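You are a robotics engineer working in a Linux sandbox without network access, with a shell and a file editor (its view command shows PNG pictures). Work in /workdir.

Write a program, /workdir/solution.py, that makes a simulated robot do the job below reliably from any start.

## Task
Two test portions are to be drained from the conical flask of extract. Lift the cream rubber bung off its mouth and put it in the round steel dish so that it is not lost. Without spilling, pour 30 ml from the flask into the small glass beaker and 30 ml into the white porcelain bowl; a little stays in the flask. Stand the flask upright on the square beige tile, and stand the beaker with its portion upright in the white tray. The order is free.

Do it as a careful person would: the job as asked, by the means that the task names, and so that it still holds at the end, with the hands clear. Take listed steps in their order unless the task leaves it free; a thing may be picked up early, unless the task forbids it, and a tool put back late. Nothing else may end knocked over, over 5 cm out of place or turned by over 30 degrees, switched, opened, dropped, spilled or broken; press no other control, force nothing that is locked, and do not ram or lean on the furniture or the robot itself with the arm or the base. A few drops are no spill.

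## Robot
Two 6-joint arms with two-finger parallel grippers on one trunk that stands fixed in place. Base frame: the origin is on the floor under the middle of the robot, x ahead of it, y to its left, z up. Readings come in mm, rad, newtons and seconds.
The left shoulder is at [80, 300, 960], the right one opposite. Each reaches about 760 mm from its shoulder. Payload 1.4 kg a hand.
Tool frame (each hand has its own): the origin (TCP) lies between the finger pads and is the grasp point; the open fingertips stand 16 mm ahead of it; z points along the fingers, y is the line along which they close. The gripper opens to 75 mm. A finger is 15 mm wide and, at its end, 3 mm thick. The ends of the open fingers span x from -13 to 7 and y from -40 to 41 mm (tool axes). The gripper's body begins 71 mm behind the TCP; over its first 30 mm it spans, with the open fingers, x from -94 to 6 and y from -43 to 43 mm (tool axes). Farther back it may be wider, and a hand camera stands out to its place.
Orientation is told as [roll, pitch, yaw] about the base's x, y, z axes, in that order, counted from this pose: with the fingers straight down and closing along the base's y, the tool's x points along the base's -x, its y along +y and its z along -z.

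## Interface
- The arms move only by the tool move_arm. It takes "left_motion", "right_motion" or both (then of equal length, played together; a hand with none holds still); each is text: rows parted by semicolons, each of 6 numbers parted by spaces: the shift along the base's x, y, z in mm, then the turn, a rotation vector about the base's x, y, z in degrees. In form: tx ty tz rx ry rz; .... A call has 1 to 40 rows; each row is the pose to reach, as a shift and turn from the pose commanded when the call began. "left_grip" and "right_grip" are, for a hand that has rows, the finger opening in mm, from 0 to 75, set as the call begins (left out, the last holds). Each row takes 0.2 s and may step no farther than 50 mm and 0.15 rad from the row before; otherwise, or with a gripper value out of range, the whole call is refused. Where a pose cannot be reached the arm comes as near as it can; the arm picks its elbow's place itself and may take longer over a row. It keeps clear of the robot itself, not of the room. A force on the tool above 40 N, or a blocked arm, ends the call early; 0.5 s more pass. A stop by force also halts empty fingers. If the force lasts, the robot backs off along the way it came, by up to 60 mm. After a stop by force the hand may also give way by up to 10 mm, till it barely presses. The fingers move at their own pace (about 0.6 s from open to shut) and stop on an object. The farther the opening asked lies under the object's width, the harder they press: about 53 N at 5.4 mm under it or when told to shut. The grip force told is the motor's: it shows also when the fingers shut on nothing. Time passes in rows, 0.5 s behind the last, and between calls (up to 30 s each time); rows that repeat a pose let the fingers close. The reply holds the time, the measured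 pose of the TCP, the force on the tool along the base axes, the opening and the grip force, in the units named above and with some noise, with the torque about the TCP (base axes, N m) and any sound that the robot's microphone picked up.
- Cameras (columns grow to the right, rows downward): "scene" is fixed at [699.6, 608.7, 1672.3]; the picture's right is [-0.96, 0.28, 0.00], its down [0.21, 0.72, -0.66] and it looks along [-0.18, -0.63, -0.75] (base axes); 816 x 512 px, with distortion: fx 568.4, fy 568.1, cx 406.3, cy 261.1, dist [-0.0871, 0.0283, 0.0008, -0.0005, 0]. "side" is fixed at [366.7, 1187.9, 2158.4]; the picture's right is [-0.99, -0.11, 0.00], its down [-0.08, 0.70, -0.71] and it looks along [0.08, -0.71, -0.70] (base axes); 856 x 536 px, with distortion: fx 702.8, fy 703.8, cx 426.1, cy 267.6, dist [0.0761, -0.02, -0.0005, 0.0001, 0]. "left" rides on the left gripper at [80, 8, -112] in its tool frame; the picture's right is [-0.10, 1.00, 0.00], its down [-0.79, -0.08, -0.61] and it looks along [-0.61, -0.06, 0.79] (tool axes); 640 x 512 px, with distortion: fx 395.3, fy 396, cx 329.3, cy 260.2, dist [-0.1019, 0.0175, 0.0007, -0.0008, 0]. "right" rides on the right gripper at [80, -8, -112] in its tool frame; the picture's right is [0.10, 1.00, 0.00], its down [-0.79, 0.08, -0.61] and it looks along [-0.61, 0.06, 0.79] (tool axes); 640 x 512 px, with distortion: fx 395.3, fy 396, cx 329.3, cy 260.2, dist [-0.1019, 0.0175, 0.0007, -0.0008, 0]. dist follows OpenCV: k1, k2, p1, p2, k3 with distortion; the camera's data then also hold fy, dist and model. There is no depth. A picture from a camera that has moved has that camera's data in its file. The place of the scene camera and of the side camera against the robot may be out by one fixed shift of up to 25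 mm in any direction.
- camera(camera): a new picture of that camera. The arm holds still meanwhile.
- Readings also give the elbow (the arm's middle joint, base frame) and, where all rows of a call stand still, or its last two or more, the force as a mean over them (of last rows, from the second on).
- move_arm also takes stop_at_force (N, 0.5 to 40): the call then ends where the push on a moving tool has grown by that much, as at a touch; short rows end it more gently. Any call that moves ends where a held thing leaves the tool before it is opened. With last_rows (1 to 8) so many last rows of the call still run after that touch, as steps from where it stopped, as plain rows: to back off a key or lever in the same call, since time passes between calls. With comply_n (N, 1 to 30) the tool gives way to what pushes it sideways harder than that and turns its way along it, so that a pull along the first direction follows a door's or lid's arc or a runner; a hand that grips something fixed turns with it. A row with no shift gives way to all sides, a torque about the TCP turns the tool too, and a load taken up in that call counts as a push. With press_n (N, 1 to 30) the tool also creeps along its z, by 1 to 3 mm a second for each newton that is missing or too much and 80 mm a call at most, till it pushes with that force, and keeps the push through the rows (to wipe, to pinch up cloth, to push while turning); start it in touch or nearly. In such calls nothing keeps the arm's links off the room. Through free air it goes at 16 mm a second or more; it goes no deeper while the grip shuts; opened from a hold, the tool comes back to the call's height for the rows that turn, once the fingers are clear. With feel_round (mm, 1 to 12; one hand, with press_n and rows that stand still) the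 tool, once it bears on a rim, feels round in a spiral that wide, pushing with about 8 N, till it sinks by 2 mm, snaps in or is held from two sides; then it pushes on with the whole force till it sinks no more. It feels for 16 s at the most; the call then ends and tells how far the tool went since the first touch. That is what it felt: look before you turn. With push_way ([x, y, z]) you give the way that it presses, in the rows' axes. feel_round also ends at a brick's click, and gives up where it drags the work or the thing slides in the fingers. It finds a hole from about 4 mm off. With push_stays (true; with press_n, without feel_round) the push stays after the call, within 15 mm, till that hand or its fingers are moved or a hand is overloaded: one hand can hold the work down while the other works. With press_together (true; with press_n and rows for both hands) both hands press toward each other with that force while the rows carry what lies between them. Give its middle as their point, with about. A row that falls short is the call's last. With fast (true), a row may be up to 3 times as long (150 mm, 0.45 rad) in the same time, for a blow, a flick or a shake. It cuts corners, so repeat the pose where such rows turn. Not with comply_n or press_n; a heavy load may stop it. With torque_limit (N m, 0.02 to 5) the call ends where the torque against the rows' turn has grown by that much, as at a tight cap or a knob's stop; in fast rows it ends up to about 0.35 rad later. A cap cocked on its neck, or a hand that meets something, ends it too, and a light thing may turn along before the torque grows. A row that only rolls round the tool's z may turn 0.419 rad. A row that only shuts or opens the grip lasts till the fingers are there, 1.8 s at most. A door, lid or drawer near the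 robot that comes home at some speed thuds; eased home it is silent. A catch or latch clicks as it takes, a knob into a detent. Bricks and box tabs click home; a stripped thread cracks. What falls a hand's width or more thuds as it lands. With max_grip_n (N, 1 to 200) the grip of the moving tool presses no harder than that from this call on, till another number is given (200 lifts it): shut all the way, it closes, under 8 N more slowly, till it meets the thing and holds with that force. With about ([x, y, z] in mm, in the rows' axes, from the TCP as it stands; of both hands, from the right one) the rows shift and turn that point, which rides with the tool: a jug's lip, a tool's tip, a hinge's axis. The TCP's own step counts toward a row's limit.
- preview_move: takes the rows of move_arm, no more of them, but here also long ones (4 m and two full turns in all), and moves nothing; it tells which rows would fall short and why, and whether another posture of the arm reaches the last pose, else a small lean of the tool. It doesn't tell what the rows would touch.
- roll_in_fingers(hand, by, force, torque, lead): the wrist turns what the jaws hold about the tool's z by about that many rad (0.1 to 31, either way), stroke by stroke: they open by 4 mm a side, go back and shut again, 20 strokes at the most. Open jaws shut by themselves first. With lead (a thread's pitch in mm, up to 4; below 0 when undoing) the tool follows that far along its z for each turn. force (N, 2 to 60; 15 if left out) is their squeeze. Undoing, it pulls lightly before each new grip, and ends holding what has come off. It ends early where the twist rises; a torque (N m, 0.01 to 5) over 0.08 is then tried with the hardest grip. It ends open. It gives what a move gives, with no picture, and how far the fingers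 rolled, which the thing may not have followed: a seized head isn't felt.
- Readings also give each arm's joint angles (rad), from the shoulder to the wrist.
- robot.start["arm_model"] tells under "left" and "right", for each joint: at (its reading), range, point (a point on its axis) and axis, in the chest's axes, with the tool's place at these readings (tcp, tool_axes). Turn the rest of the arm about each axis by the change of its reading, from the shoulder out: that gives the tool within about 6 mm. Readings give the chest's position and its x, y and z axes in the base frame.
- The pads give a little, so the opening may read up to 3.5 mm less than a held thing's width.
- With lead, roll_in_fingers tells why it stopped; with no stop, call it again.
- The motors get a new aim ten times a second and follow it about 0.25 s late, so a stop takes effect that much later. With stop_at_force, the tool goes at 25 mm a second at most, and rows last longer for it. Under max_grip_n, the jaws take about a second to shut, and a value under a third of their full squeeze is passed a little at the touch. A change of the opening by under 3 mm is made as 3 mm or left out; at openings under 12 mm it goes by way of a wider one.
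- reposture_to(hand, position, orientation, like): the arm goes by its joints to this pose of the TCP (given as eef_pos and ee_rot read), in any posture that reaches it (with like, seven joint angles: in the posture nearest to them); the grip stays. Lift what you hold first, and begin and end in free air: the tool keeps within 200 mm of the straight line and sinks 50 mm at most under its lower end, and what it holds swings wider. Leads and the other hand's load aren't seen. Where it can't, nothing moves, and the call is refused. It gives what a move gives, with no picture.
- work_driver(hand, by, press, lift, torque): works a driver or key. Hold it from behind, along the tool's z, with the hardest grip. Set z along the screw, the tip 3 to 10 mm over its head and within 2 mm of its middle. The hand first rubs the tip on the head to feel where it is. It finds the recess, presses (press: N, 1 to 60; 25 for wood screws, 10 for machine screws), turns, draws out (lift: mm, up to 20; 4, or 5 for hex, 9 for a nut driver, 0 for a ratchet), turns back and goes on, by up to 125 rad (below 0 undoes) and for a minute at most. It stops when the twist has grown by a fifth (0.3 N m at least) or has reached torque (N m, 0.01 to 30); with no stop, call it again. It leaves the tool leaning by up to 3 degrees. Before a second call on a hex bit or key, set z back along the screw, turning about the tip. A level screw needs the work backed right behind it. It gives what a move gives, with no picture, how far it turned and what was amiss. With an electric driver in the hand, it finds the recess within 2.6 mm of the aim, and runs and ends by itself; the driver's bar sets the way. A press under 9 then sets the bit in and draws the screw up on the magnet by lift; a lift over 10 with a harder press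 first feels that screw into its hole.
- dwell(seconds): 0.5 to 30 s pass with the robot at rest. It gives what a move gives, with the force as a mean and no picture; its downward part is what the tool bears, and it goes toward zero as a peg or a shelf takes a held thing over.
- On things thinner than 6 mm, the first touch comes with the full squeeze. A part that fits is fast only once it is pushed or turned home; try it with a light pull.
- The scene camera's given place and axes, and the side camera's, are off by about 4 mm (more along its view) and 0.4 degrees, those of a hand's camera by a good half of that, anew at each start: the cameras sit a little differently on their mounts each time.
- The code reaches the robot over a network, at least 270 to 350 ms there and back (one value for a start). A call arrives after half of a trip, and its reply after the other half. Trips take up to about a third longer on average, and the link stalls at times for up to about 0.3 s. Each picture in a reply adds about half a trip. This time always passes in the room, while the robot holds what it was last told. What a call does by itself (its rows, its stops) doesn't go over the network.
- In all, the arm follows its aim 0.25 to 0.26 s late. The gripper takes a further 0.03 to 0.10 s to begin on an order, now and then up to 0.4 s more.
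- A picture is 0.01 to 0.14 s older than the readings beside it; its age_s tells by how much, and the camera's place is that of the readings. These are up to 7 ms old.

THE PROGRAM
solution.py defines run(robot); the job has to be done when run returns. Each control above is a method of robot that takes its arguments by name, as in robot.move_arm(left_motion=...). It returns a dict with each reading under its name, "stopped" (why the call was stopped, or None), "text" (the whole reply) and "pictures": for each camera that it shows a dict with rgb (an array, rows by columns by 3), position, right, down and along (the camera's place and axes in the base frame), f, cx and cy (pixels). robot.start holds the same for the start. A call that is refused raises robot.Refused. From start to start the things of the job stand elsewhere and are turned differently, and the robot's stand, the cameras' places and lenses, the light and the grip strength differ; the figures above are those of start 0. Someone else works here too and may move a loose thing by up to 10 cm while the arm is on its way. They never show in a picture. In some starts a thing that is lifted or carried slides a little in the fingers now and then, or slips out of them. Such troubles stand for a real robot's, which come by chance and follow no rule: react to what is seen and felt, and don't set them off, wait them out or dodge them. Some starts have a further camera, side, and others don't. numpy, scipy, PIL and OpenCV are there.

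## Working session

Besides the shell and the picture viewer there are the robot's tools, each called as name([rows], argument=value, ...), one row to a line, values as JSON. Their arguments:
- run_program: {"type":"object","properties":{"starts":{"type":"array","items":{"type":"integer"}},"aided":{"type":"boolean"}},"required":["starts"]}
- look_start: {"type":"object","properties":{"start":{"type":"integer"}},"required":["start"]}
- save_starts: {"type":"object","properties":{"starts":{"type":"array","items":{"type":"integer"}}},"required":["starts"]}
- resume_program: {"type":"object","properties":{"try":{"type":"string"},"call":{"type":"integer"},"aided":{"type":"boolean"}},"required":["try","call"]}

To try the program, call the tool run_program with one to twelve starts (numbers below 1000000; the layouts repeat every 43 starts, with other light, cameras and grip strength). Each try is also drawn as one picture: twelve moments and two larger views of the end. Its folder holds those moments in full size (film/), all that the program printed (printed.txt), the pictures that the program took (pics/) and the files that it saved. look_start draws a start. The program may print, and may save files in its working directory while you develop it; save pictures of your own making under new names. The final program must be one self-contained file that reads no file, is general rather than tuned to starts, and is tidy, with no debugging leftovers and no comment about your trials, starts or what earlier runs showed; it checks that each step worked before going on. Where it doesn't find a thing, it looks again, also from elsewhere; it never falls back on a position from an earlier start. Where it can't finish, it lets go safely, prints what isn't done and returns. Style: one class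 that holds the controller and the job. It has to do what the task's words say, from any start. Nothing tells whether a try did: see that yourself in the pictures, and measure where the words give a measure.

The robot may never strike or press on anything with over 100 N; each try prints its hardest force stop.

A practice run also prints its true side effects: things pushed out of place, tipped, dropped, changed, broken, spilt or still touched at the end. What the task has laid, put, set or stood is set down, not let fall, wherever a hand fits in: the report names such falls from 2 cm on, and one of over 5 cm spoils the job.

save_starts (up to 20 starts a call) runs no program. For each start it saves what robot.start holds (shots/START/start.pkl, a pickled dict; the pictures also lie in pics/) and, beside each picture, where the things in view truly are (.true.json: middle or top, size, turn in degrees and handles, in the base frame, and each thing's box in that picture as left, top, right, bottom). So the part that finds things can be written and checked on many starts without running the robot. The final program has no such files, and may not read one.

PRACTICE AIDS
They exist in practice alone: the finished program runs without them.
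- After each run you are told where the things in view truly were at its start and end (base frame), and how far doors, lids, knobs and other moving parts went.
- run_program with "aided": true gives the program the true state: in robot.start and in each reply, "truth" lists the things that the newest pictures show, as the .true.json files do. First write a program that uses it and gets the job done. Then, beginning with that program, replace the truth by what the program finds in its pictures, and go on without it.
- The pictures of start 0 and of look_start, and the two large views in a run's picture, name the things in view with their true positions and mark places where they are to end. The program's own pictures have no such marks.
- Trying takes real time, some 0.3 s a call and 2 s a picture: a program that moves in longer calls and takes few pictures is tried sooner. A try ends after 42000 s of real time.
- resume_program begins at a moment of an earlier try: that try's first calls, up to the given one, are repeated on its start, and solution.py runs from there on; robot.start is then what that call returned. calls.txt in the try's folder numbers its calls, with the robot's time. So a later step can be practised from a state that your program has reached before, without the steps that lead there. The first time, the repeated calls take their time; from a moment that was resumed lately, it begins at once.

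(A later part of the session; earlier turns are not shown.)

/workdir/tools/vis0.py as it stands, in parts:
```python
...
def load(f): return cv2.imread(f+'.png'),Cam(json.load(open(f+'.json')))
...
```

```bash
cd /workdir; cat src/p2_see.py
```

```text
class Job:
    """The controller and the job."""

    def __init__(self, robot):
        self.robot = robot
        self.reply = robot.start
        self.arms = {hand: make_arm(robot.start, hand) for hand in HANDS}
        self.fixed = [camera for camera in robot.start["pictures"] if camera not in HANDS]
        self.random = np.random.default_rng(0)
        self.capped = True
        self.cast = {}
        self.anchor = {}
        self.support = {name: 0.0 for name in BULK}
        self.unsure = set(BULK)

        spreads = {"bench": [3], "stand": [12] * 3}
        spreads.update({camera: [3, 3, 6] + [0.006] * 3 for camera in self.fixed})
        for hand in HANDS:
            spreads[hand + " joints"] = np.array([1.2, 2, 2, 2.5, 2.5, 3]) * DEG
            spreads[hand] = [3] * 3 + [0.004] * 3
        spreads.update({name: [1] * 6 for name in BULK})
        ends = np.cumsum([len(spread) for spread in spreads.values()])
        self.slot = {key: np.arange(end - len(spreads[key]), end) for key, end in zip(spreads, ends)}
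        self.state = np.zeros(ends[-1])
        self.covariance = np.diag(np.concatenate(list(spreads.values())) ** 2.0)
        for hand in HANDS:
            tool, points, axes = chain(self.arms[hand], self.readings(hand))
            slope = np.zeros((3, len(self.state)))
            slope[:, self.slot[hand + " joints"]] = np.cross(axes, tool[:3, 3] - points).T
            self.pin(slope, 3.5)

    # ------------------------------------------------------------ the estimate

    def readings(self, hand):
        return np.array(self.reply[hand + "_joint angles"], float)[JOINTS]

    def opening(self, hand):
        return self.reply[hand + "_grip_width"]

    def angles(self, hand, state=None):
        """The arm's joint angles, corrected for the errors of their readings."""
        return self.readings(hand) + (self.state if state is None else state)[self.slot[hand + " joints"]]

    def offset(self, key, state=None):
        """The estimated error of a camera, a hand or a thing, as a small pose."""
        error = (self.state if state is None else state)[self.slot[key]]
        return pose(error[:3], error[3:])

    def tool(self, hand, state=None):
        """The pose that the tool truly has."""
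        return chain(self.arms[hand], self.angles(hand, state))[0] @ self.offset(hand, state)

    def holder(self, name):
        return next((hand for hand in HANDS if self.arms[hand].held == name), None)

    def in_hand(self, name, state=None):
        """The pose of a held thing in the tool's frame."""
        return self.offset(name, state) @ self.anchor[name]

    def bench(self, state=None):
        return BENCH + (self.state if state is None else state)[self.slot["bench"][0]]

    def where(self, name, state=None):
        """The pose of a thing, whose origin is the middle of its foot."""
        state = self.state if state is None else state
        if self.holder(name):
            return self.tool(self.holder(name), state) @ self.in_hand(name, state)
        return pose(UP * (self.bench(state) + self.support[name])) @ self.anchor[name] @ self.offset(name, state)

    def eye(self, view, state=None):
        state = self.state if state is None else state
        if view.camera in HANDS:
            return self.tool(view.camera, state) @ view.nudge @ self.arms[view.camera].mount
        return shifted(view.frame, state[self.slot["stand"]]) @ self.offset(view.camera, state)

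    def relative(self, view, name, state=None):
        """The pose of a thing in a camera's frame."""
        return np.linalg.inv(self.eye(view, state)) @ self.where(name, state)

    def sensitivity(self, view, name):
        """How a thing's pose in a camera's frame moves with the state (a 6 x n matrix)."""
        holder = self.holder(name)
        keys = {name, view.camera, view.camera + " joints" if view.camera in HANDS else "stand"}
        keys |= {holder, holder + " joints"} if holder else {"bench"}
        undo = np.linalg.inv(self.relative(view, name))
        slope = np.zeros((6, len(self.state)))
        for index in np.concatenate([self.slot[key] for key in keys]):
            state = self.state.copy()
            state[index] += 1e-3
            slope[:, index] = gap(self.relative(view, name, state) @ undo, np.eye(4)) / 1e-3
        return slope

    def loosen(self, key, spread):
        self.covariance[self.slot[key], self.slot[key]] += np.square(spread)

    def pin(self, slope, spread):
        """Take in that some combinations of the state are right to within spread."""
        shared = slope @ self.covariance
        self.covariance -= shared.T @ np.linalg.solve(shared @ slope.T + spread ** 2 * np.eye(len(slope)), shared)

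    def restart(self, name, anchor, spread):
        """Begin a thing's estimate anew."""
        slot = self.slot[name]
        self.anchor[name] = anchor
        self.state[slot] = self.covariance[slot] = self.covariance[:, slot] = 0
        self.loosen(name, spread)

    def put(self, name, spot, yaw, spread):
        """Begin the estimate of a thing that stands upright at spot."""
        turn = 0.05 if name in HALF_SIDES else 1e-3
        self.restart(name, pose([*spot[:2], 0], UP * yaw), [spread, spread, 0.3, 1e-3, 1e-3, turn])

    # ------------------------------------------------------------ seeing

    def arm_balls(self, hand, angles=None):
        tool, points, _ = chain(self.arms[hand], self.angles(hand) if angles is None else angles)
        return np.vstack([moved_balls(tool @ self.offset(hand), hand_balls(self.opening(hand))), link_balls(points)])

    def take_view(self, camera):
        """A new picture, with a mask of what the robot does not hide."""
        picture = self.robot.camera(camera=camera)["pictures"][camera]
        rgb = np.ascontiguousarray(picture["rgb"][..., :3])
        grey = cv2.cvtColor(rgb, cv2.COLOR_RGB2GRAY).astype(np.float32)
        view = SimpleNamespace(
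            camera=camera, rgb=rgb, grey=cv2.GaussianBlur(grey, (0, 0), 0.7), shade=np.log(grey + 15),
            frame=camera_pose(picture), focal=(picture["f"], picture.get("fy", picture["f"])),
            centre=(picture["cx"], picture["cy"]), distortion=picture.get("dist", [0] * 4))
        if camera in HANDS:
            arm = self.arms[camera]
            view.nudge = np.linalg.inv(chain(arm, self.readings(camera))[0]) @ view.frame @ np.linalg.inv(arm.told_mount)

        red, green, blue = cv2.split(np.log(cv2.GaussianBlur(rgb.astype(np.float32), (0, 0), 1) + 15))
        yellowness = (red + green) / 2 - blue
        lit = (grey >= np.percentile(grey, 70)) & (rgb.max(2) < 250)
        self.cast.setdefault(camera, np.median(yellowness[lit]) if lit.any() else 0.0)
        view.yellowness = yellowness - self.cast[camera]
        view.brightness = green - np.percentile(green, 97)
        view.tints = tints(view.brightness, view.yellowness)

        hidden = np.zeros(grey.shape, np.uint8)
        undo = np.linalg.inv(self.eye(view))
        for hand in HANDS:
            if hand == camera:
                to_camera = np.linalg.inv(self.arms[hand].mount)
                shapes = [finger_points(self.opening(hand), side) for side in (1, -1)]
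                shapes.append(np.array([[x, y, z] for x, z in ((4, -61), (0, -100)) for y in (-55, 55)]))
                for shape in shapes:
                    hull = cv2.convexHull(project(view, apply(to_camera, shape)).astype(np.int32))
                    cv2.fillConvexPoly(hidden, hull, 1)
                    cv2.polylines(hidden, [hull], True, 1, 16)
                continue
            for *centre, radius in moved_balls(undo, self.arm_balls(hand)):
                if centre[2] > 60:
                    pixel = project(view, np.array(centre))
                    size = (radius + 15) * view.focal[0] / centre[2]
                    cv2.circle(hidden, (int(pixel[0]), int(pixel[1])), int(size), 1, -1)
        view.clear = np.pad(1 - hidden[4:-4, 4:-4], 4).astype(np.float32)
        return view

    def outline(self, view, name, frame):
        """A thing's contour in a view, for a pose in the camera's frame."""
        return trace(view, contour(name, np.linalg.inv(frame)[:3, 3], self.capped), frame)

    def check_mount(self, view):
        """Correct a hand camera's place on its tool by the fingers that it sees."""
        arm, rows = self.arms[view.camera], finger_contour(self.opening(view.camera))
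        whole = SimpleNamespace(**{**vars(view), "clear": np.ones_like(view.clear)})
        prior = np.diag(np.array([1.3, 1.3, 2.7, 0.003, 0.003, 0.003]) ** -2.0)
        error = np.zeros(6)
        for reach in (16, 12, 9, 7, 5, 4, 3, 3):
            frame = pose(error[:3], error[3:]) @ np.linalg.inv(arm.mount)
            weight, pull = contour_pull(whole, *trace(view, rows, frame), reach, 0)
            error += np.linalg.solve(weight + prior, pull - prior @ error)
        if error @ prior @ error < 30:
            arm.mount = arm.mount @ np.linalg.inv(pose(error[:3], error[3:]))

    def backing(self, view, name, state=None):
        """The supported and the visible share of a thing's contour at its estimated place."""
        points, normals, kinds = self.outline(view, name, self.relative(view, name, state))
        return np.ravel(evidence(view, points[None], normals, kinds, 1.5))

    def align(self, view, slopes):
        """The likely change of state that lays the contours best over a picture, by random search."""
        values, vectors = np.linalg.eigh(self.covariance)
        root = vectors * np.sqrt(np.maximum(values, 0))
        best, width = np.zeros(len(self.state)), 1.0
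        for _ in range(6):
            draws = self.random.normal(size=(700, len(best))) * np.linspace(0, 1.4, 700)[:, None] ** 0.3
            changes = width * draws @ root.T
            score, blur = 0, 0
            for name, slope in slopes.items():
                points, normals, kinds = self.outline(view, name, self.relative(view, name, self.state + best))
                placings = drift(points, changes @ slope.T)
                scatter = np.linalg.norm(placings[:, 0, :2].std(0))
                score = score + evidence(view, placings, normals, kinds, max(1.5, 0.35 * scatter))[0]
                blur = max(blur, scatter)
            best = best + changes[np.argmax(score)]
            if blur < 2.5:
                break
            width *= 0.45
        return best

    def fuse(self, view, names):
        """Refine the estimate by the contours of the named things in one picture."""
        slopes = {name: self.sensitivity(view, name) for name in sorted(names) if self.backing(view, name)[1] > 0.1}
        if not slopes:
            return set()
        change = self.align(view, slopes)
        for name in list(slopes):
            supported, visible = self.backing(view, name, self.state + change)
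            if visible < 0.2 or supported < 0.3 * visible:
                del slopes[name]
        prior = np.linalg.inv(self.covariance)
        fault = np.diag([0.4 ** 2] * 3 + [0.003 ** 2] * 3)
        for reach in (5, 4, 3, 2.5, 2.5):
            weight, pull = prior.copy(), np.zeros(len(change))
            for name, slope in slopes.items():
                frame = self.relative(view, name, self.state + change)
                local, tug = contour_pull(view, *self.outline(view, name, frame), reach, frame[:3, 3])
                temper = np.linalg.inv(np.eye(6) + local @ fault)
                centred = np.vstack([slope[:3] + np.cross(slope[3:].T, frame[:3, 3]).T, slope[3:]])
                weight += centred.T @ temper @ local @ centred
                pull += centred.T @ temper @ (tug + local @ centred @ change)
            change = np.linalg.solve(weight, pull)
        if slopes:
            self.state = self.state + change
            covariance = np.linalg.inv(weight)
            self.covariance = (covariance + covariance.T) / 2
        return set(slopes)

    def scan(self, views, name, spots, yaw, slack):
        """Score each of many spots as the place of a standing thing, over several pictures."""
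        height = self.bench() + self.support[name]
        middle = spots.mean(0)
        supported, visible = np.zeros((2, len(spots)))
        for view in views:
            undo = np.linalg.inv(self.eye(view))
            points, normals, kinds = self.outline(view, name, undo @ pose([*middle, height], UP * yaw))
            for first in range(0, len(spots), 8000):
                part = slice(first, first + 8000)
                placings = (points + ((spots[part] - middle) @ undo[:3, :2].T)[:, None]).astype(np.float32)
                shares = evidence(view, placings, normals, kinds, slack)
                supported[part] += shares[0]
                visible[part] += shares[1]
        return supported / (visible + 0.15)

    def search(self, views, name, area):
        """The best place for a thing within an area: (score, spot, yaw)."""
        boxy = name in HALF_SIDES
        step = 8.0 if boxy else 3.0
        yaws = np.arange(0, 180 if name == "tray" else 90, 6) * DEG if boxy else [0.0]
        spots = np.stack(np.meshgrid(*(np.arange(*span, step) for span in area)), -1).reshape(-1, 2)
        for other in set(self.anchor) - self.unsure - {name}:
            if not self.holder(other) and not (self.support[name] and other in HALF_SIDES):
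                room = BULK[name][0][0] - 12
                spots = spots[footprint_distance(other, self.where(other), spots) > room]
        if not len(spots):
            return 0.0, None, None
        scores = np.array([self.scan(views, name, spots, yaw, step * 0.8) for yaw in yaws])
        nearby = np.stack(np.meshgrid(*[np.linspace(-step, step, 9)] * 2), -1).reshape(-1, 2)
        found = []
        for _ in range(4):
            turn, index = np.unravel_index(scores.argmax(), scores.shape)
            for yaw in yaws[turn] + np.arange(-4.5, 5, 1.5) * DEG if boxy else yaws:
                fine = self.scan(views, name, spots[index] + nearby, yaw, 2.0 if boxy else 1.5)
                found.append((fine.max(), spots[index] + nearby[fine.argmax()], yaw))
            scores[:, np.linalg.norm(spots - spots[index], axis=1) < 25] = -1
        return max(found, key=lambda entry: entry[0])

    def find(self, views, name, area, least):
        """Take the best place in an area for a thing, if its score is above least."""
        score, spot, yaw = self.search(views, name, area)
        if score > least:
            self.put(name, spot, yaw, 50)
            self.unsure.discard(name)
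            for view in sorted(views, key=lambda view: -self.backing(view, name)[0])[:1]:
                middle, slope = self.relative(view, name)[:3, 3], self.sensitivity(view, name)
                ray = middle / np.linalg.norm(middle)
                self.pin(np.cross(ray, slope[:3].T + np.cross(slope[3:].T, middle)).T, 2.5)
        return score > least

    def discover(self, views):
        """Find the things that are still missing, laying each picture on those that are known."""
        aligned = []
        for view in views:
            if self.fuse(view, set(BULK) - self.unsure) or view.camera in self.fixed:
                aligned.append(view)
            least = 0.68 if len(aligned) < 2 else 0.45 if view is views[-1] else 0.62
            found = [name for name in BULK if name in self.unsure and aligned and self.find(aligned, name, WORK_AREA, least)]
            for earlier in aligned:
                self.fuse(earlier, found)

    def look(self, *hands):
        """Look with the fixed cameras and the given hands, and follow whatever has been moved.

        Gives the views, and for each standing thing the supported and visible share of its contour.
        """
        views = [self.take_view(camera) for camera in self.fixed + list(hands)]
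        standing = [name for name in self.anchor if not self.holder(name)]
        for name in standing:
            self.loosen(name, [0.5, 0.5, 0, 0, 0, 0.002 * (name in HALF_SIDES)])
        for camera in self.fixed:
            self.loosen(camera, [0.3] * 3 + [3e-4] * 3)
        for view in views:
            self.fuse(view, standing)
        shares = {}
        for name in standing:
            supported, visible = sum(self.backing(view, name) for view in views)
            present = supported / (visible + 0.15)
            if visible > 0.4 and present < 0.55:
                area = [(centre - 125, centre + 125) for centre in self.where(name)[:2, 3]]
                if self.find(views, name, area, max(present + 0.15, 0.45)):
                    for view in views:
                        self.fuse(view, [name])
            shares[name] = np.array([self.backing(view, name) for view in views])
        return views, shares
```

```bash
cd /workdir; cat src/p3_move.py; cat tools/dog.py; cat tools/mock0.py
```

```text
    # ------------------------------------------------------------ moving

    def solve(self, hand, goal, seed=None):
        """True joint angles that put the tool at goal with room left for the joints' lag, or None."""
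        arm = self.arms[hand]
        angles, reached = solve_arm(arm, goal @ np.linalg.inv(self.offset(hand)),
                                    self.angles(hand) if seed is None else seed)
        read = angles - self.state[self.slot[hand + " joints"]]
        told = read + self.sag(hand, angles, arm.weight)
        inside = all(((value > arm.limits[:, 0]) & (value < arm.limits[:, 1])).all() for value in (read, told))
        return angles if reached and inside else None

    def solve_all(self, hand, goals, seed=None):
        """The joint path through a row of poses, or None."""
        path = []
        for goal in goals:
            seed = self.solve(hand, goal, seed)
            if seed is None:
                return None
            path.append(seed)
        return path

    def sag(self, hand, angles, weight):
        """How far the joints give under the weight (N) of what the hand holds."""
        arm = self.arms[hand]
        if not weight or arm.held not in BULK:
            return np.zeros(6)
        tool, points, axes = chain(arm, angles)
        centre = apply(tool @ self.in_hand(arm.held), UP * 0.33 * BULK[arm.held][-1][1])
        return (np.cross(centre - points, UP * weight) * axes).sum(1) / STIFFNESS

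    def room(self, hand, path, ignore=(), carried=None):
        """The least distance from the arm and its load to anything else, along a joint path."""
        name, grip = carried or (self.arms[hand].held, None)
        balls = []
        for angles in path:
            tool, points, _ = chain(self.arms[hand], angles)
            tool = tool @ self.offset(hand)
            opening = 2 * BULK[name][-1][0] if name in BULK else 75
            balls += [moved_balls(tool, hand_balls(opening)), link_balls(points)]
            if name in BULK:
                balls.append(moved_balls(tool @ (self.in_hand(name) if grip is None else grip), thing_balls(name)))
        balls = np.vstack(balls)
        distances = [np.inf if "bench" in ignore else (balls[:, 2] - balls[:, 3]).min() - self.bench()]
        for other in self.anchor:
            if other != name and other not in ignore and not self.holder(other):
                topped = other == ("flask" if self.capped else "dish")
                distances.append(ball_distance(other, self.where(other), balls, topped * BUNG_HEIGHT))
        if "arm" not in ignore:
            rest = self.arm_balls(HANDS[hand == "left"])[::2]
            apart = np.linalg.norm(balls[::3, None, :3] - rest[:, :3], axis=2) - balls[::3, 3:] - rest[:, 3]
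            distances.append(apart.min() - ARM_GAP)
        return min(distances)

    def send(self, hand, aims, **options):
        """Have an arm's motors follow a row of joint angles, as the readings count them."""
        arm = self.arms[hand]
        for first in range(0, len(aims), 40):
            origin, part = chain(arm, arm.aim)[0], aims[first:first + 40]
            rows = [gap(chain(arm, aim)[0], origin) / [1, 1, 1, DEG, DEG, DEG] for aim in part]
            before = self.readings(hand)
            self.reply = self.robot.move_arm(
                **{hand + "_motion": ";".join(" ".join(f"{value:.3f}" for value in row) for row in rows)}, **options)
            self.loosen(hand + " joints", 0.3 * DEG * np.sqrt(np.linalg.norm(self.readings(hand) - before)))
            self.loosen(hand, np.array([1, 1, 1, 0, 0, 0]) * np.sqrt(np.linalg.norm(self.readings(hand) - before)))
            arm.aim = part[-1]
            if self.reply["stopped"] or any("out of reach" in key for key in self.reply):
                arm.aim = self.readings(hand) + self.sag(hand, self.angles(hand), arm.weight)
                return False
        return True

    def follow(self, hand, path, weight=None, rest=2, **options):
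        """Go through true joint angles, row by row, aiming ahead for the load and the friction.

        With weight, the load that the arm is to bear changes to that on the way.
        """
        arm, last = self.arms[hand], self.angles(hand)
        error = last - self.readings(hand)
        excess = arm.aim - self.readings(hand) - self.sag(hand, last, arm.weight)
        play = np.clip(excess, -FRICTION, FRICTION)
        bias = excess - play
        weights = np.linspace(arm.weight, arm.weight if weight is None else weight, len(path) + 1)[1:]
        aims = []
        for angles, load in zip(path, weights):
            play = np.clip(play + 3 * (angles - last), -FRICTION, FRICTION)
            bias = bias * np.exp(-np.abs(angles - last).max() / 0.5)
            aim = angles - error + self.sag(hand, angles, load) + play + bias
            aims.append(np.clip(aim, *(arm.limits + [-0.025, 0.025]).T))
            last = angles
        arm.weight = weights[-1]
        return self.send(hand, aims + aims[-1:] * rest, **options)

    def run_path(self, hand, path, speed=None, **options):
        """Follow a joint path at a pace that suits what the hand holds."""
        speed = speed or (14 if self.arms[hand].held in BULK else 26)
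        return self.follow(hand, paced(self.arms[hand], [self.angles(hand)] + list(path), speed), **options)

    def straight(self, hand, goal, speed=8, **options):
        """Go the short way to a pose nearby."""
        path = self.solve_all(hand, swing(self.arms[hand].points[0], self.tool(hand), goal))
        return path is not None and self.run_path(hand, path, speed, **options)

    def settle(self, hand, goal, within=1.5):
        """Correct the tool's pose until it is within so many mm of goal; gives what is left."""
        for attempt in range(4):
            error = gap(goal, self.tool(hand))
            left = max(np.linalg.norm(error[:3]), 150 * np.linalg.norm(error[3:]))
            angles = self.solve(hand, goal)
            if left < within or attempt == 3 or angles is None:
                return left
            self.follow(hand, np.linspace(self.angles(hand), angles, 3)[1:])

    def route(self, hand, goal, margin=15, ignore=()):
        """A joint path to goal that keeps clear of everything, or None."""
        base, start = self.arms[hand].points[0], self.tool(hand)
        end = self.solve(hand, goal)
        if end is None:
            return None
        margin = min(margin, self.room(hand, [self.angles(hand)], ignore) - 2, max(self.room(hand, [end], ignore) - 2, 3))

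        def drawn_back(frame, height, pull):
            out = (frame[:3, 3] - base) * [1, 1, 0]
            pull = np.clip(np.linalg.norm(out) - 330, 0, pull)
            return shifted(frame, UP * max(self.bench() + height - frame[2, 3], 0) - pull * out / np.linalg.norm(out))

        for height in (0, 140, 190, 240, 290, 340):
            for pull in (0, 60, 130, 220):
                stops = [start, drawn_back(start, height, pull), drawn_back(goal, height, pull), goal]
                path = self.solve_all(hand, [frame for a, b in zip(stops, stops[1:]) for frame in swing(base, a, b)])
                if path is not None and self.room(hand, path, ignore) >= margin:
                    return path
        return None

    def travel(self, hand, goal, **options):
        """Go to a pose by a clear way."""
        path = self.route(hand, goal, **options)
        return path is not None and self.run_path(hand, path)

    def grip(self, hand, opening, force=200):
        """Move the fingers while the arm keeps still; gives the opening that they stop at."""
        self.send(hand, [self.arms[hand].aim] * (6 if opening == 0 else 3), **{hand + "_grip": opening}, max_grip_n=force)
        return self.opening(hand)

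    def heading(self, hand, point):
        """The direction from an arm's first joint to a point."""
        return np.arctan2(*(np.asarray(point)[1::-1] - self.arms[hand].points[0][1::-1]))

    def rest_pose(self, hand):
        """Drawn back from the bench, with the hand's camera on the things."""
        side = 1 if hand == "left" else -1
        return pose([330, 285 * side, self.bench() + 235], pointing(-20 * DEG * side, 52 * DEG))

    def vantage(self, hand, point, distance, elevation, turn=0.0):
        """The pose from which a hand's camera has a point in the clear part of its picture."""
        heading = self.heading(hand, point) + turn
        axes = pointing(heading, elevation + 19 * DEG)
        return pose(point - distance * pointing(heading, elevation)[:, 2] - axes @ self.arms[hand].mount[:3, 3], axes)

    def survey(self):
        """Draw the arms back and find all the things, looking from further places if need be."""
        for hand in HANDS:
            self.travel(hand, self.rest_pose(hand))
        views = [self.take_view(camera) for camera in self.fixed + list(HANDS)]
        for view in views[-2:]:
            self.check_mount(view)
        self.discover(views)
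        for turn, dip in ((15, 62), (-25, 62), (0, 42), (-35, 45)):
            if not self.unsure:
                break
            for hand, side in zip(HANDS, (1, -1)):
                frame = self.rest_pose(hand)
                self.travel(hand, pose(frame[:3, 3], pointing((turn - 20) * DEG * side, dip * DEG)))
            self.discover([self.take_view(camera) for camera in self.fixed + list(HANDS)])
        if self.unsure:
            raise RuntimeError("could not find the " + " and the ".join(sorted(self.unsure)))
def run(robot):
    import signal,threading,os,sys
    def boom(*a): raise RuntimeError('watchdog')
    try: signal.signal(signal.SIGALRM,boom); signal.alarm(LIMIT)
    except Exception as e: print('no alarm',e)
    t=threading.Timer(LIMIT+60,lambda:os._exit(1)); t.daemon=True; t.start()
    try: main(robot)
    finally: t.cancel()
import sys,pickle,json,importlib.util,os,time
from kin import *
class Mock:
    def __init__(s,n):
        s.start=pickle.load(open(f'/workdir/shots/{n}/start.pkl','rb')); s.start['truth']=json.load(open(f'/workdir/shots/{n}/pics/000_scene.true.json'))['things']
        for c in ('left','right','side'): s.start['truth']+=json.load(open(f'/workdir/shots/{n}/pics/000_{c}.true.json'))['things']
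        s.A={h:Arm(s.start,h) for h in('left','right')}; s.q={h:a.at.copy() for h,a in s.A.items()}; s.t=0; s.n=0
    def rep(s):
        r={k:v for k,v in s.start.items() if k not in('pictures','arm_model')}; r['t']=round(s.t,1)
        for h,a in s.A.items():
            p,R=a.fk(s.q[h]); r[h+'_eef_pos']=list(p); r[h+'_ee_rot']=list(to_rpy(R)); r[h+'_joint angles']=[round(float(v),3) for v in np.insert(s.q[h],2,0)]
        return r
    def move_arm(s,**k):
        for h,a in s.A.items():
            if h+'_motion' in k:
                p,R=a.fk(s.q[h]); rows=np.array([[float(v) for v in r.split()] for r in k[h+'_motion'].split(';')]); assert len(rows)<=40
                for r in rows: s.q[h],e,er=a.ik(p+r[:3],rot(np.radians(r[3:]))@R,s.q[h]); s.t+=.2
        s.t+=.9; return s.rep()
    def camera(s,camera): s.n+=1; return dict(stopped=None,pictures={camera:s.start['pictures'][camera]},truth=s.start['truth'])
if __name__=='__main__':
    sp=importlib.util.spec_from_file_location('sol','/workdir/solution.py'); m=importlib.util.module_from_spec(sp); sp.loader.exec_module(m)
    os.chdir('/tmp')
    for n in sys.argv[1:]:
        r=Mock(int(n)); t=time.time(); m.run(r); print('MOCK',n,'sim',r.t,'pics',r.n,'real',time.time()-t)
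```

```bash
cd /workdir; cat tools/exp3.py; ls runs/007_start0 runs/007_start0/pics | head -80; cat tools/mont.py tools/crop.py; cat tools/mk.sh
```

```text
class Z_(Y):
    def resume(s,run,start=0,off=None):
        st=pickle.load(open('/workdir/shots/%d/start.pkl'%start,'rb')); s.arm={h:Arm(st,h) for h in ('left','right')}
        L=[l for l in pickle.load(open('/workdir/runs/%s/log.pkl'%run,'rb')) if l[0]!='corr']
        for l in L: s.last={**s.last,**l[1]}
        s.cmd=L[-1][2]
        s.X=truthX(json.load(open('/workdir/shots/%d/pics/000_scene.true.json'%start))['things'])
        s.off={'right':np.radians([0.26,1.22,-1.47,2.0,1.53,-4.56]),'left':np.radians([-1.31,1.85,-1.46,2.8,-2.01,-1.78])}
        s.mount={}
        for h in s.arm:
            c=Cam(st['pictures'][h]); p=np.array(st[h+'_eef_pos']); R=read_R(st[h+'_ee_rot']); s.mount[h]=((c.p-p)@R,R.T@c.R)
    def qc(s,h): return s.arm[h].ik(*s.cmd[h],s.q(h))[0]
    def path(s,h,poses,hold=1,**kw):
        A=s.arm[h]; lag=s.qc(h)-s.q(h); q=s.q(h)+s.off[h]; out=[]
        for p,R in poses:
            q,e,er=A.ik(p,R,q)
            if e>1 or er>.5: print('far',e,er,q)
            out.append(A.fk(np.clip(q-s.off[h]+lag,A.rng[:,0]+.01,A.rng[:,1]-.01)))
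        r=s.play(h,out,hold,**kw); print('   dq',np.degrees(s.q(h)+s.off[h]-q).round(2),'lag',np.degrees(s.qc(h)-s.q(h)).round(2)); return r
    def tru(s,h): return s.arm[h].fk(s.q(h)+s.off[h])
    def line(s,h,p,R,step=10,rstep=.04,**kw):
        p0,R1=s.tru(h); dr=rvec(R@R1.T); n=max(1,int(np.ceil(max(np.linalg.norm(p-p0)/step,np.linalg.norm(dr)/rstep))))
        return s.path(h,[(p0+(p-p0)*(i+1)/n,rot(dr*(i+1)/n)@R1) for i in range(n)],**kw)
    def lk2(s,h,t,dist,elev,off=20,daz=0):
        az=s.head(h,t)+daz; R=toolR(az,elev+off); v=toolR(az,elev)[:,2]
        s.line(h,t-dist*v-R@s.mount[h][0],R,step=20,rstep=.08); return s.cam(h)
def pourpose(lip,head,d,th,mouth=26):
    hd=np.array([np.cos(np.radians(head)),np.sin(np.radians(head)),0]); left=np.array([-hd[1],hd[0],0])
    Rf=rot([0,0,np.radians(d*np.sin(np.radians(min(th,90))))])@rot(-hd*np.radians(th))
    return lip-Rf@(np.array([0,0,mouth])+17*left),Rf@toolR(head,d)
def pour2(lip,psi,gam,d,th,mouth=26):
    Rf=rot([0,0,np.radians(psi)])@rot([0,np.radians(th),0])
    return lip-Rf@np.array([17,0,mouth]),Rf@toolR(gam,d)
runs/007_start0:
calls.txt
film
film.png
log.pkl
pics
printed.txt
solution.py

runs/007_start0/pics:
059_left.json
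059_left.png
061_left.json
061_left.png
066_right.json
066_right.png
067_left.json
067_left.png
070_right.json
070_right.png
072_left.json
072_left.png
075_right.json
075_right.png
076_left.json
076_left.png
080_right.json
080_right.png
081_left.json
081_left.png
084_right.json
084_right.png
086_left.json
086_left.png
089_right.json
089_right.png
090_left.json
090_left.png
094_right.json
094_right.png
095_left.json
095_left.png
100_right.json
100_right.png
101_left.json
101_left.png
104_right.json
104_right.png
105_left.json
105_left.png
109_right.json
109_right.png
110_left.json
110_left.png
114_right.json
114_right.png
115_left.json
115_left.png
116_scene.json
116_scene.png
117_side.json
117_side.png
119_right.json
119_right.png
120_left.json
120_left.png
import sys,cv2,numpy as np
def montage(files,out,cols=2,scale=1.0,labels=None):
    ims=[cv2.imread(f) if isinstance(f,str) else f for f in files]
    ims=[cv2.resize(i,None,fx=scale,fy=scale,interpolation=cv2.INTER_AREA if scale<1 else cv2.INTER_CUBIC) for i in ims]
    h=max(i.shape[0] for i in ims); w=max(i.shape[1] for i in ims)
    rows=(len(ims)+cols-1)//cols
    M=np.zeros((rows*h,cols*w,3),np.uint8)
    for k,i in enumerate(ims):
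        i=i.copy()
        lab=labels[k] if labels else (files[k][-32:] if isinstance(files[k],str) else str(k))
        cv2.putText(i,lab,(3,12),0,0.42,(0,255,255),1)
        M[k//cols*h:k//cols*h+i.shape[0],k%cols*w:k%cols*w+i.shape[1]]=i
    cv2.imwrite(out,M)
if __name__=='__main__':
    montage(sys.argv[4:],sys.argv[1],int(sys.argv[2]),float(sys.argv[3]))
import cv2,numpy as np
def crop(f,x0,y0,x1,y1,sc,flip=True,gamma=1.0):
    im=cv2.imread(f) if isinstance(f,str) else f
    c=cv2.resize(im[y0:y1,x0:x1],None,fx=sc,fy=sc,interpolation=cv2.INTER_CUBIC)
    if gamma!=1: c=(255*(c/255.)**gamma).astype(np.uint8)
    return c[::-1,::-1].copy() if flip else c
def hcat(ims):
    h=max(i.shape[0] for i in ims); return np.hstack([np.pad(i,((0,h-i.shape[0]),(0,4),(0,0))) for i in ims])
def vcat(ims):
    w=max(i.shape[1] for i in ims); return np.vstack([np.pad(i,((0,4),(0,w-i.shape[1]),(0,0))) for i in ims])
cd /workdir; (cat tools/kin.py tools/vis0.py tools/fit0.py tools/exp_base.py tools/exp2.py tools/exp3.py $1; echo "LIMIT=$2"; cat tools/dog.py) | grep -v '^from kin\|^from vis0' > solution.py
```

View /workdir/start0/pics/000_scene.png

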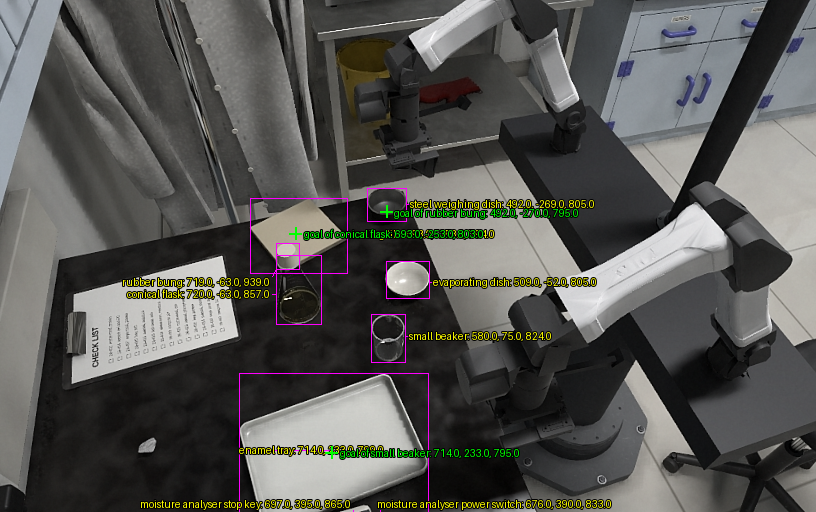

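```bash
cd /workdir; python tools/mont.py view/m7.png 3 0.66 runs/007_start0/pics/{066_right,094_right,114_right,067_left,095_left,120_left}.png; cat runs/007_start0/printed.txt | cut -c1-200 | tail -40; cat runs/007_start0/calls.txt | cut -c1-150 | tail -30
```

```text
   dq [ -3.76  -1.73 -14.06  11.31 -12.09  22.07] lag [ 11.51   4.95  46.75 -34.85  34.93 -52.91]
86
[('conical flask', [635.0, 18.0, 944.0], 64)]
go right t 103.0 cmd [464.2 -36.5 741.1] err [150.2  90.8 219.9] [ 74.12  18.11 -23.25] q [0.618, 0.909, 0.0, 0.881, 0.456, 1.529, -1.126] F [4.1, 1.4, 2.2] w 36.3 52.7 None [('right hand out of reach
go right t 104.5 cmd [452.9 -47.3 736.9] err [161.5 101.6 224.1] [ 76.63  18.7  -22.01] q [0.618, 0.909, 0.0, 0.881, 0.456, 1.529, -1.126] F [3.6, 1.6, 2.6] w 36.3 53.4 None [('right hand out of reach
   dq [ -4.22  -1.69 -14.72  12.35 -13.82  23.18] lag [ 15.72   6.64  61.46 -47.2   48.75 -52.91]
88
[('conical flask', [635.0, 18.0, 944.0], 64)]
go right t 106.8 cmd [405.8 -91.7 739. ] err [208.6 146.  222. ] [ 86.56  20.93 -18.18] q [0.618, 0.909, 0.0, 0.881, 0.456, 1.529, -1.126] F [4.9, 2.1, 2.9] w 36.3 52.7 None [('right hand out of reach
go right t 108.0 cmd [ 393.2 -104.6  741.1] err [221.2 158.9 219.9] [ 89.24  21.99 -16.54] q [0.618, 0.909, 0.0, 0.881, 0.456, 1.529, -1.126] F [4.6, 1.7, 2.4] w 36.3 53.2 None [('right hand out of re
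   dq [ -4.44  -1.69 -15.04  12.89 -14.68  23.75] lag [ 20.16   8.32  76.52 -60.11  63.43 -52.92]
89
[('conical flask', [635.0, 18.0, 944.0], 64)]
go right t 117.9 cmd [ 348.6 -149.5  765.3] err [235.1 145.9 194.7] [ 90.99  14.23 -11.76] q [0.632, 0.653, 0.0, 1.377, 0.211, 1.749, -1.215] F [14.9, 6.9, -2.1] w 36.3 52.6 None []
go right t 123.5 cmd [ 334.5 -164.   774.9] err [240.6 143.2 196.5] [92.33 11.47 -8.29] q [0.635, 0.576, 0.0, 1.497, 0.133, 1.819, -1.243] F [17.8, 7.8, -4.1] w 36.3 52.9 None []
   dq [ -3.69 -20.77  19.93  -5.07   1.08  17.63] lag [ 23.85  29.1   56.6  -55.09  62.34 -46.25]
90
[('conical flask', [593.0, -62.0, 966.0], 79)]
go right t 133.0 cmd [ 332.2 -130.8  683. ] err [246.6 142.2 262.9] [96.14 13.93 -9.34] q [0.672, 0.661, 0.0, 1.494, 0.009, 1.805, -1.279] F [4.8, -5.3, 5.2] w 36.3 52.2 None [('right hand out of reac
go right t 134.3 cmd [ 332.3 -129.8  680.1] err [246.5 141.2 265.8] [96.25 13.95 -9.47] q [0.672, 0.661, 0.0, 1.494, 0.009, 1.805, -1.279] F [4.7, -4.6, 5.6] w 36.3 52.6 None [('right hand out of reac
   dq [ -1.8  -15.89  19.42 -11.6   -0.57  16.15] lag [ 25.64  45.    37.19 -43.58  62.91 -44.21]
91
[('conical flask', [600.0, -29.0, 944.0], 80)]
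go right t 136.6 cmd [ 327.2 -117.9  603.6] err [251.6 129.4 342.2] [103.29  13.41 -13.57] q [0.672, 0.661, 0.0, 1.494, 0.009, 1.805, -1.279] F [2.7, -5.4, 4.5] w 36.3 52.7 None [('right hand out of r
go right t 139.0 cmd [ 327.2 -117.9  603.6] err [251.6 129.4 342.2] [103.29  13.41 -13.57] q [0.672, 0.663, 0.0, 1.494, 0.009, 1.805, -1.279] F [4.5, -5.3, 4.9] w 36.3 52.5 None []
   dq [ -2.02 -15.79  19.1  -11.03  -1.42  16.74] lag [ 27.66  60.8   18.1  -32.59  64.32 -44.18]
92
[('conical flask', [600.0, -29.0, 944.0], 80)]
go right t 141.4 cmd [ 313.4 -123.5  535.5] err [265.4 135.  410.3] [110.65  14.02 -16.95] q [0.672, 0.663, 0.0, 1.494, 0.009, 1.805, -1.279] F [4.2, -4.0, 4.0] w 36.3 53.0 None [('right hand out of r
go right t 144.0 cmd [ 313.4 -123.5  535.5] err [265.4 135.  410.3] [110.65  14.02 -16.95] q [0.672, 0.663, 0.0, 1.494, 0.009, 1.805, -1.279] F [3.5, -5.5, 4.3] w 36.3 52.7 None []
   dq [ -2.23 -15.82  18.79 -10.46  -2.26  17.34] lag [ 29.88  76.62  -0.67 -22.21  66.58 -44.2 ]
93
[('conical flask', [600.0, -29.0, 944.0], 80)]
go right t 146.5 cmd [327.2 -48.4 538. ] err [251.6  59.9 407.8] [106.97  19.77 -12.91] q [0.672, 0.663, 0.0, 1.494, 0.009, 1.805, -1.281] F [4.9, -5.6, 4.5] w 36.3 52.6 None [('right hand out of reac
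go right t 149.4 cmd [327.2 -48.4 538. ] err [251.6  59.9 407.8] [106.97  19.77 -12.91] q [0.672, 0.663, 0.0, 1.494, 0.009, 1.805, -1.281] F [4.4, -5.6, 4.8] w 36.3 53.0 None []
   dq [ -2.45 -15.84  18.48  -9.86  -3.1   17.84] lag [ 32.33  79.44 -19.1  -12.54  69.68 -44.17]
94
[('conical flask', [600.0, -29.0, 944.0], 80)]
go right t 152.4 cmd [371.3  53.5 555.5] err [207.5 -42.  390.3] [ 97.46  16.15 -18.13] q [0.672, 0.663, 0.0, 1.494, 0.009, 1.805, -1.281] F [3.8, -5.2, 4.8] w 36.3 52.5 None [('right hand out of reac
   dq [  0.96 -15.87  25.43 -20.2    9.62   7.77] lag [ 31.37  79.44 -44.52   7.64  60.06 -44.04]
68 105.4 s camera
69 106.8 s move_arm
70 108.0 s move_arm
71 108.4 s camera
72 108.8 s camera
73 117.9 s move_arm
74 123.5 s move_arm
75 123.8 s camera
76 124.4 s camera
77 133.0 s move_arm
78 134.3 s move_arm
79 134.6 s camera
80 135.1 s camera
81 136.6 s move_arm
82 139.0 s move_arm
83 139.4 s camera
84 139.9 s camera
85 141.4 s move_arm
86 144.0 s move_arm
87 144.4 s camera
88 144.9 s camera
89 146.5 s move_arm
90 149.4 s move_arm
91 149.7 s camera
92 150.2 s camera
93 150.7 s camera
94 151.2 s camera
95 152.4 s move_arm
96 152.8 s camera
97 153.3 s camera
```

View /workdir/view/m7.png

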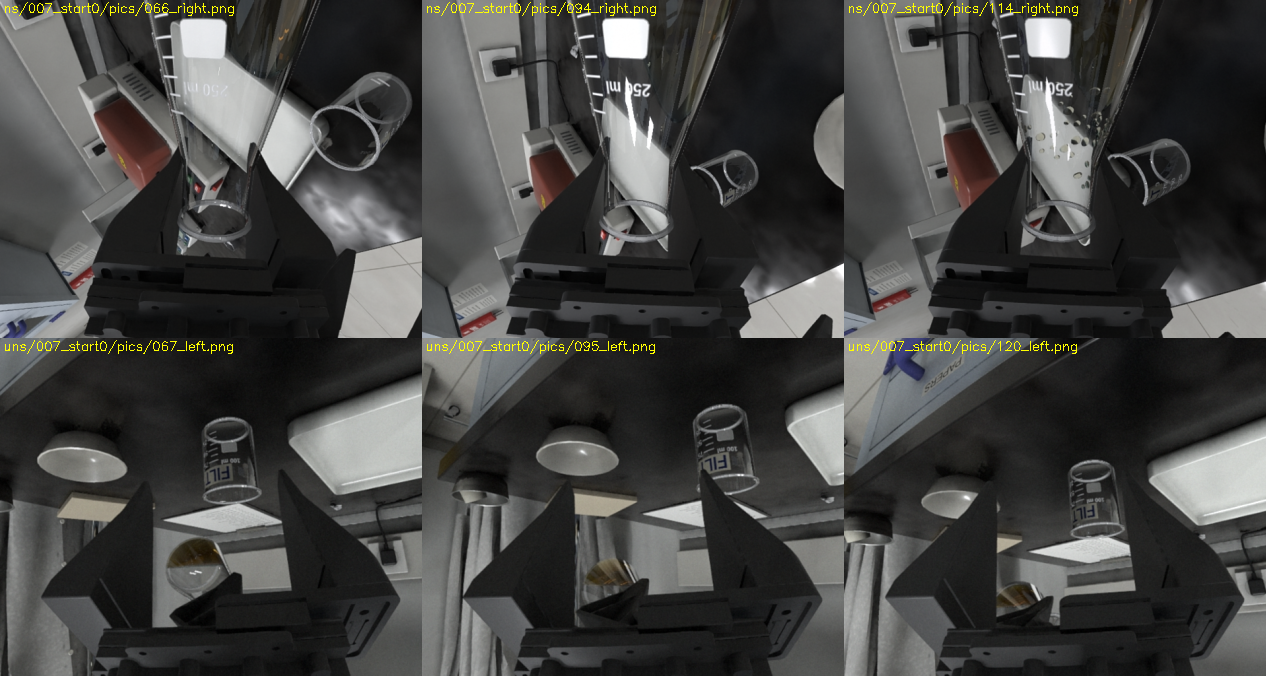

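```bash
cd /workdir; ls runs/006_start0/pics/*.png | xargs -n1 basename | tr '\n' ' '; ls runs/006_start0/film; cat runs/006_start0/printed.txt | cut -c1-160 | grep -v "^go\|dq" | tail -40; cat tools/e_grasp.py
```

```text
058_left.png 061_left.png 063_right.png 066_right.png 067_left.png 068_scene.png 070_right.png 071_left.png 074_right.png 075_left.png 078_right.png 079_left.png 081_right.png 082_left.png 085_right.png 086_left.png 088_right.png 089_left.png 092_right.png 093_left.png 095_right.png 096_left.png 099_right.png 100_left.png 102_right.png 103_left.png 104_scene.png 105_side.png 00_0s.png
01_14s.png
02_26s.png
03_39s.png
04_53s.png
05_65s.png
06_70s.png
07_87s.png
08_94s.png
09_110s.png
10_124s.png
11_130s.png
[('rubber bung', [480.0, -271.0, 812.0], 29), ('steel weighing dish', [491.0, -268.0, 805.0], 0), ('conical flask', [629.0, 17.0, 921.0], 60), ('small beaker', 
66
[('conical flask', [629.0, 16.0, 890.0], 67)]
72
[('conical flask', [631.0, 14.0, 875.0], 73)]
76
[('conical flask', [632.0, 14.0, 879.0], 77)]
79
[('conical flask', [632.0, 14.0, 884.0], 80)]
82
[('conical flask', [632.0, 17.0, 892.0], 83)]
84
[('conical flask', [632.0, 17.0, 893.0], 85)]
86
[('conical flask', [632.0, 17.0, 894.0], 87)]
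88
[('conical flask', [631.0, 18.0, 897.0], 89)]
90
[('conical flask', [631.0, 18.0, 898.0], 91)]
92
[('conical flask', [631.0, 18.0, 902.0], 93)]
def run(robot):
    x=Y(robot); x.init(); h='right'
    F,B,W,S=[np.r_[x.X[k][:2],TABLE] for k in ('flask','beaker','bowl','dish')]; Z=np.array([0,0,1.])
    x.goj('right',[430,-300,1000],toolR(0,70))
    x.goj('left',[430,300,1000],toolR(0,70))
    x.lk(h,W,260,50)
    x.lk(h,F+70*Z,300,25)
    R=toolR(x.head(h,F),22); g=F+152*Z
    x.to(h,g-50*R[:,2],R); x.see(h)
    x.to(h,g-3*R[:,2],R,lin=True); x.cam(h)
    x.grip(h,0,max_grip_n=20); x.cam(h)
    x.to(h,g+40*Z,R,lin=True,n=0); x.cam(h); x.truth()
    R=toolR(x.head(h,S),60)
    x.to(h,S+130*Z,R); x.see(h,['dish','tile','bowl'])
    x.to(h,S+28*Z,R,lin=True); x.cam(h)
    x.grip(h,52); x.cam(h)
    x.to(h,S+130*Z,R,lin=True,n=0); x.cam(h); x.truth()
    del x.X['dish']
    x.grip(h,75,max_grip_n=200)
    x.lk(h,F+70*Z,300,25,names=['tile','tray','beaker'])
    R=toolR(x.head(h,F),18); g=F+117*Z
    x.to(h,g-55*R[:,2],R); x.cam(h)
    x.to(h,g-2*R[:,2],R,lin=True); x.cam(h)
    x.grip(h,0); x.cam(h); x.truth()
    x.to(h,g+100*Z,R,lin=True,n=0); x.cam(h); x.truth()
    x.lk('left',B+20*Z,320,40,names=['tile','tray','beaker','bowl'])
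    x.save()
```

```bash
cd /workdir; python tools/mont.py view/m7.png 3 0.66 runs/006_start0/pics/{088_right,095_right,102_right,089_left,096_left,103_left}.png
```

```text
(no output)
```

View /workdir/view/m7.png

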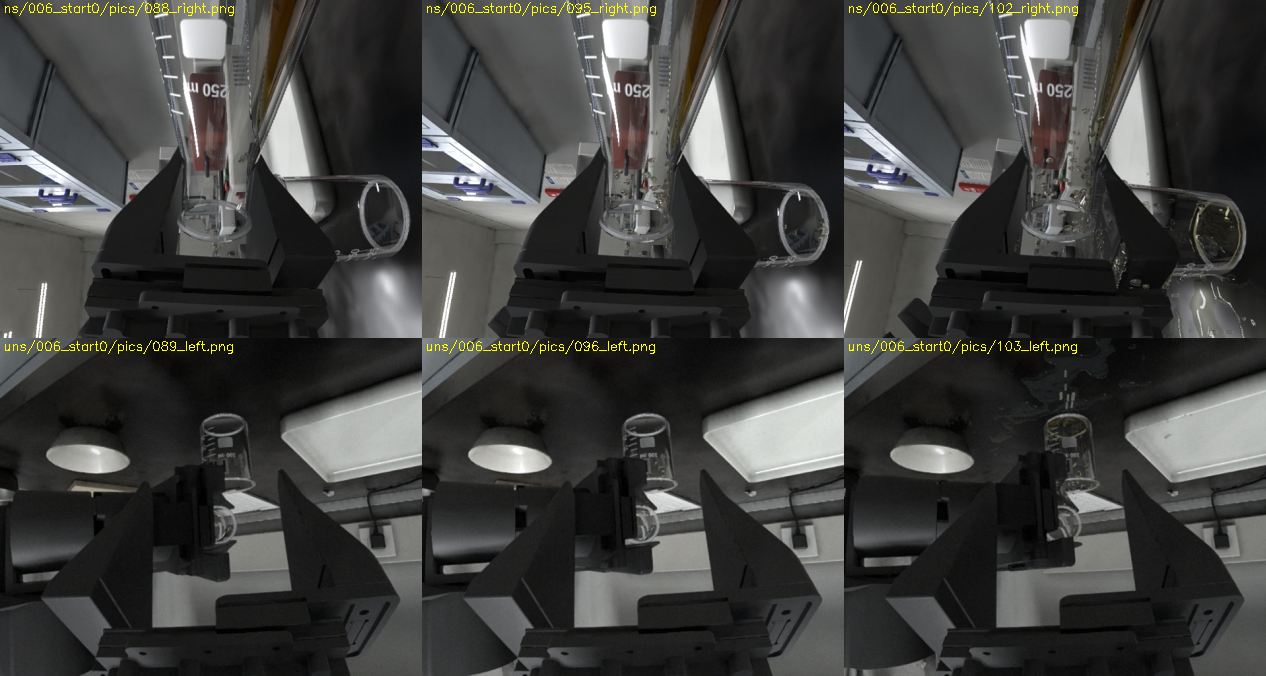

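```bash
cd /workdir; cat tools/t_search.py; cat tools/t_show.py; cat tools/replay.py; python - <<'E'
import pickle
s=pickle.load(open('/workdir/shots/0/start.pkl','rb'))
print(s['arm_model']['right'])
E
```

```text
import sys,json,pickle,time,numpy as np,cv2
src=''.join(open('/workdir/src/'+f).read() for f in ('p1_head.py','p2_see.py')); exec(src)
NAMES={'dish':'steel weighing dish','flask':'conical flask','beaker':'small beaker','bowl':'evaporating dish','tile':'cooling tile','tray':'enamel tray'}
def truth(n):
    T={}
    for c in ('left','right','side','scene'):
        for t in json.load(open(f'/workdir/shots/{n}/pics/000_{c}.true.json'))['things']: T[t['name']]=t
    return {k:np.array([*T[v]['centre'][:2],np.radians(T[v]['yaw'])]) for k,v in NAMES.items() if v in T}
class Rob:
    def __init__(s,n): s.start=pickle.load(open(f'/workdir/shots/{n}/start.pkl','rb'))
    def camera(s,camera): return dict(pictures={camera:s.start['pictures'][camera]})
def second(j,v,name,x):
    step=8. if name in HALF_SIDES else 3.
    o=j.scan
    def sc(views,nm,spots,yaw,slack):
        r=o(views,nm,spots,yaw,slack); r[np.linalg.norm(spots-x[:2],axis=1)<30]=-1; return r
    j.scan=sc; r=j.search([v],name,WORK_AREA)[0]; j.scan=o; return r
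res={}
if __name__=='__main__':
  for n in map(int,sys.argv[1:]):
    X=truth(n)
    for cam in ('scene','side'):
        j=Job(Rob(n)); v=j.take_view(cam); t0=time.time(); out=''; k=Job(Rob(n)); [k.put(a,X[a],X[a][2],.5) for a in X]; k.fuse(v,list(X)); j.state[:16]=k.state[:16]; sh=0
        for name in BULK:
            if name not in X: continue
            sc,spot,yaw=j.search([v],name,WORK_AREA); e=np.linalg.norm(spot-X[name][:2]-sh)
            j.put(name,X[name] if e>15 else spot,X[name][2] if e>15 else yaw,5); vis=j.backing(v,name)[1]; j.unsure.discard(name)
            s2=second(j,v,name,X[name]); res.setdefault(name,[]).append((sc if e<15 else np.nan,s2,vis,n,cam))
            out+=' %s %.2f%s v%.1f'%(name[:4],sc,'!!' if e>15 else '  ',vis)
        if '!!' in out: print('%2d'%n,cam[:2],out)
  for k,v in res.items():
    a=np.array([r[:3] for r in v]); print(k,'true',np.nanpercentile(a[:,0],[0,5,25,50]).round(2),'false',np.percentile(a[:,1],[50,75,95,100]).round(2))
import sys; sys.path.insert(0,'/workdir/tools')
from t_search import *
from mont import montage
def draw(j,v,im,name,col):
    pts,nr,k=j.outline(v,name,j.relative(v,name))
    for u in project(v,pts): cv2.circle(im,(int(u[0]+.5),int(u[1]+.5)),1,col,-1)
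if __name__=='__main__':
  ims=[]
  for a in sys.argv[1:]:
    n,cam=a.split(':'); n=int(n); X=truth(n); j=Job(Rob(n)); v=j.take_view(cam); im=v.rgb[...,::-1].copy(); im[...,0]=np.where(v.clear>0,im[...,0],120)
    for name in BULK:
        sc,spot,yaw=j.search([v],name,WORK_AREA); e=np.linalg.norm(spot-X[name][:2]); j.put(name,spot,yaw,5); draw(j,v,im,name,(0,255,0) if e<40 else (0,0,255))
        if e>40: j.put(name,X[name],X[name][2],5); draw(j,v,im,name,(0,255,255))
        j.unsure.discard(name)
    ims.append(im)
  montage(ims,'/workdir/view/m.png',2,0.85,sys.argv[1:])
import sys; sys.path.insert(0,'/workdir/tools')
from t_search import *
import glob
class Rep:
    """pictures and readings of a calibration run"""
    def __init__(s,n):
        s.start=pickle.load(open(f'/workdir/shots/{n}/start.pkl','rb')); s.rec=pickle.load(open('/workdir/view/cal.pkl','rb'))[n]; s.k=0
    def camera(s,camera):
        r=s.rec[s.k] if s.rec[s.k]['h']==camera else next(r for r in s.rec if r['h']==camera)
        d=json.load(open(r['f']+'.json')); d['rgb']=cv2.imread(r['f']+'.png')[...,::-1]; return dict(pictures={camera:d})
{'at': [-0.00593, 0.46775, 0.0, 1.62804, 1.04144, 1.5776, -0.00367], 'range': [[-2.58309, 3.01942], [-1.53589, 2.05949], [0.0, 0.0], [0.03491, 3.05433], [-1.53589, 1.53589], [0.03491, 3.10669], [-2.05949, 2.05949]], 'point': [[60.0, -300.0, -40.9], [80.0, -300.1, 0.0], [80.0, -300.1, 0.0], [199.0, -300.8, 235.7], [441.1, -302.3, 164.8], [480.9, -302.5, 91.0], [441.6, -302.5, 55.5]], 'axis': [[0.0, 0.0, 1.0], [0.006, 1.0, 0.0], [0.0, 0.0, 0.0], [0.006, 1.0, 0.0], [0.006, 1.0, 0.0], [-1.0, 0.006, -0.0045], [0.0045, -0.0069, -1.0]], 'slides': [False, False, False, False, False, False, False], 'tcp': [398.2, -303.3, -75.7], 'tool_axes': [[-1.0, 0.0023, -0.0045], [0.0023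, 1.0, -0.0069], [0.0045, -0.0069, -1.0]]}
```

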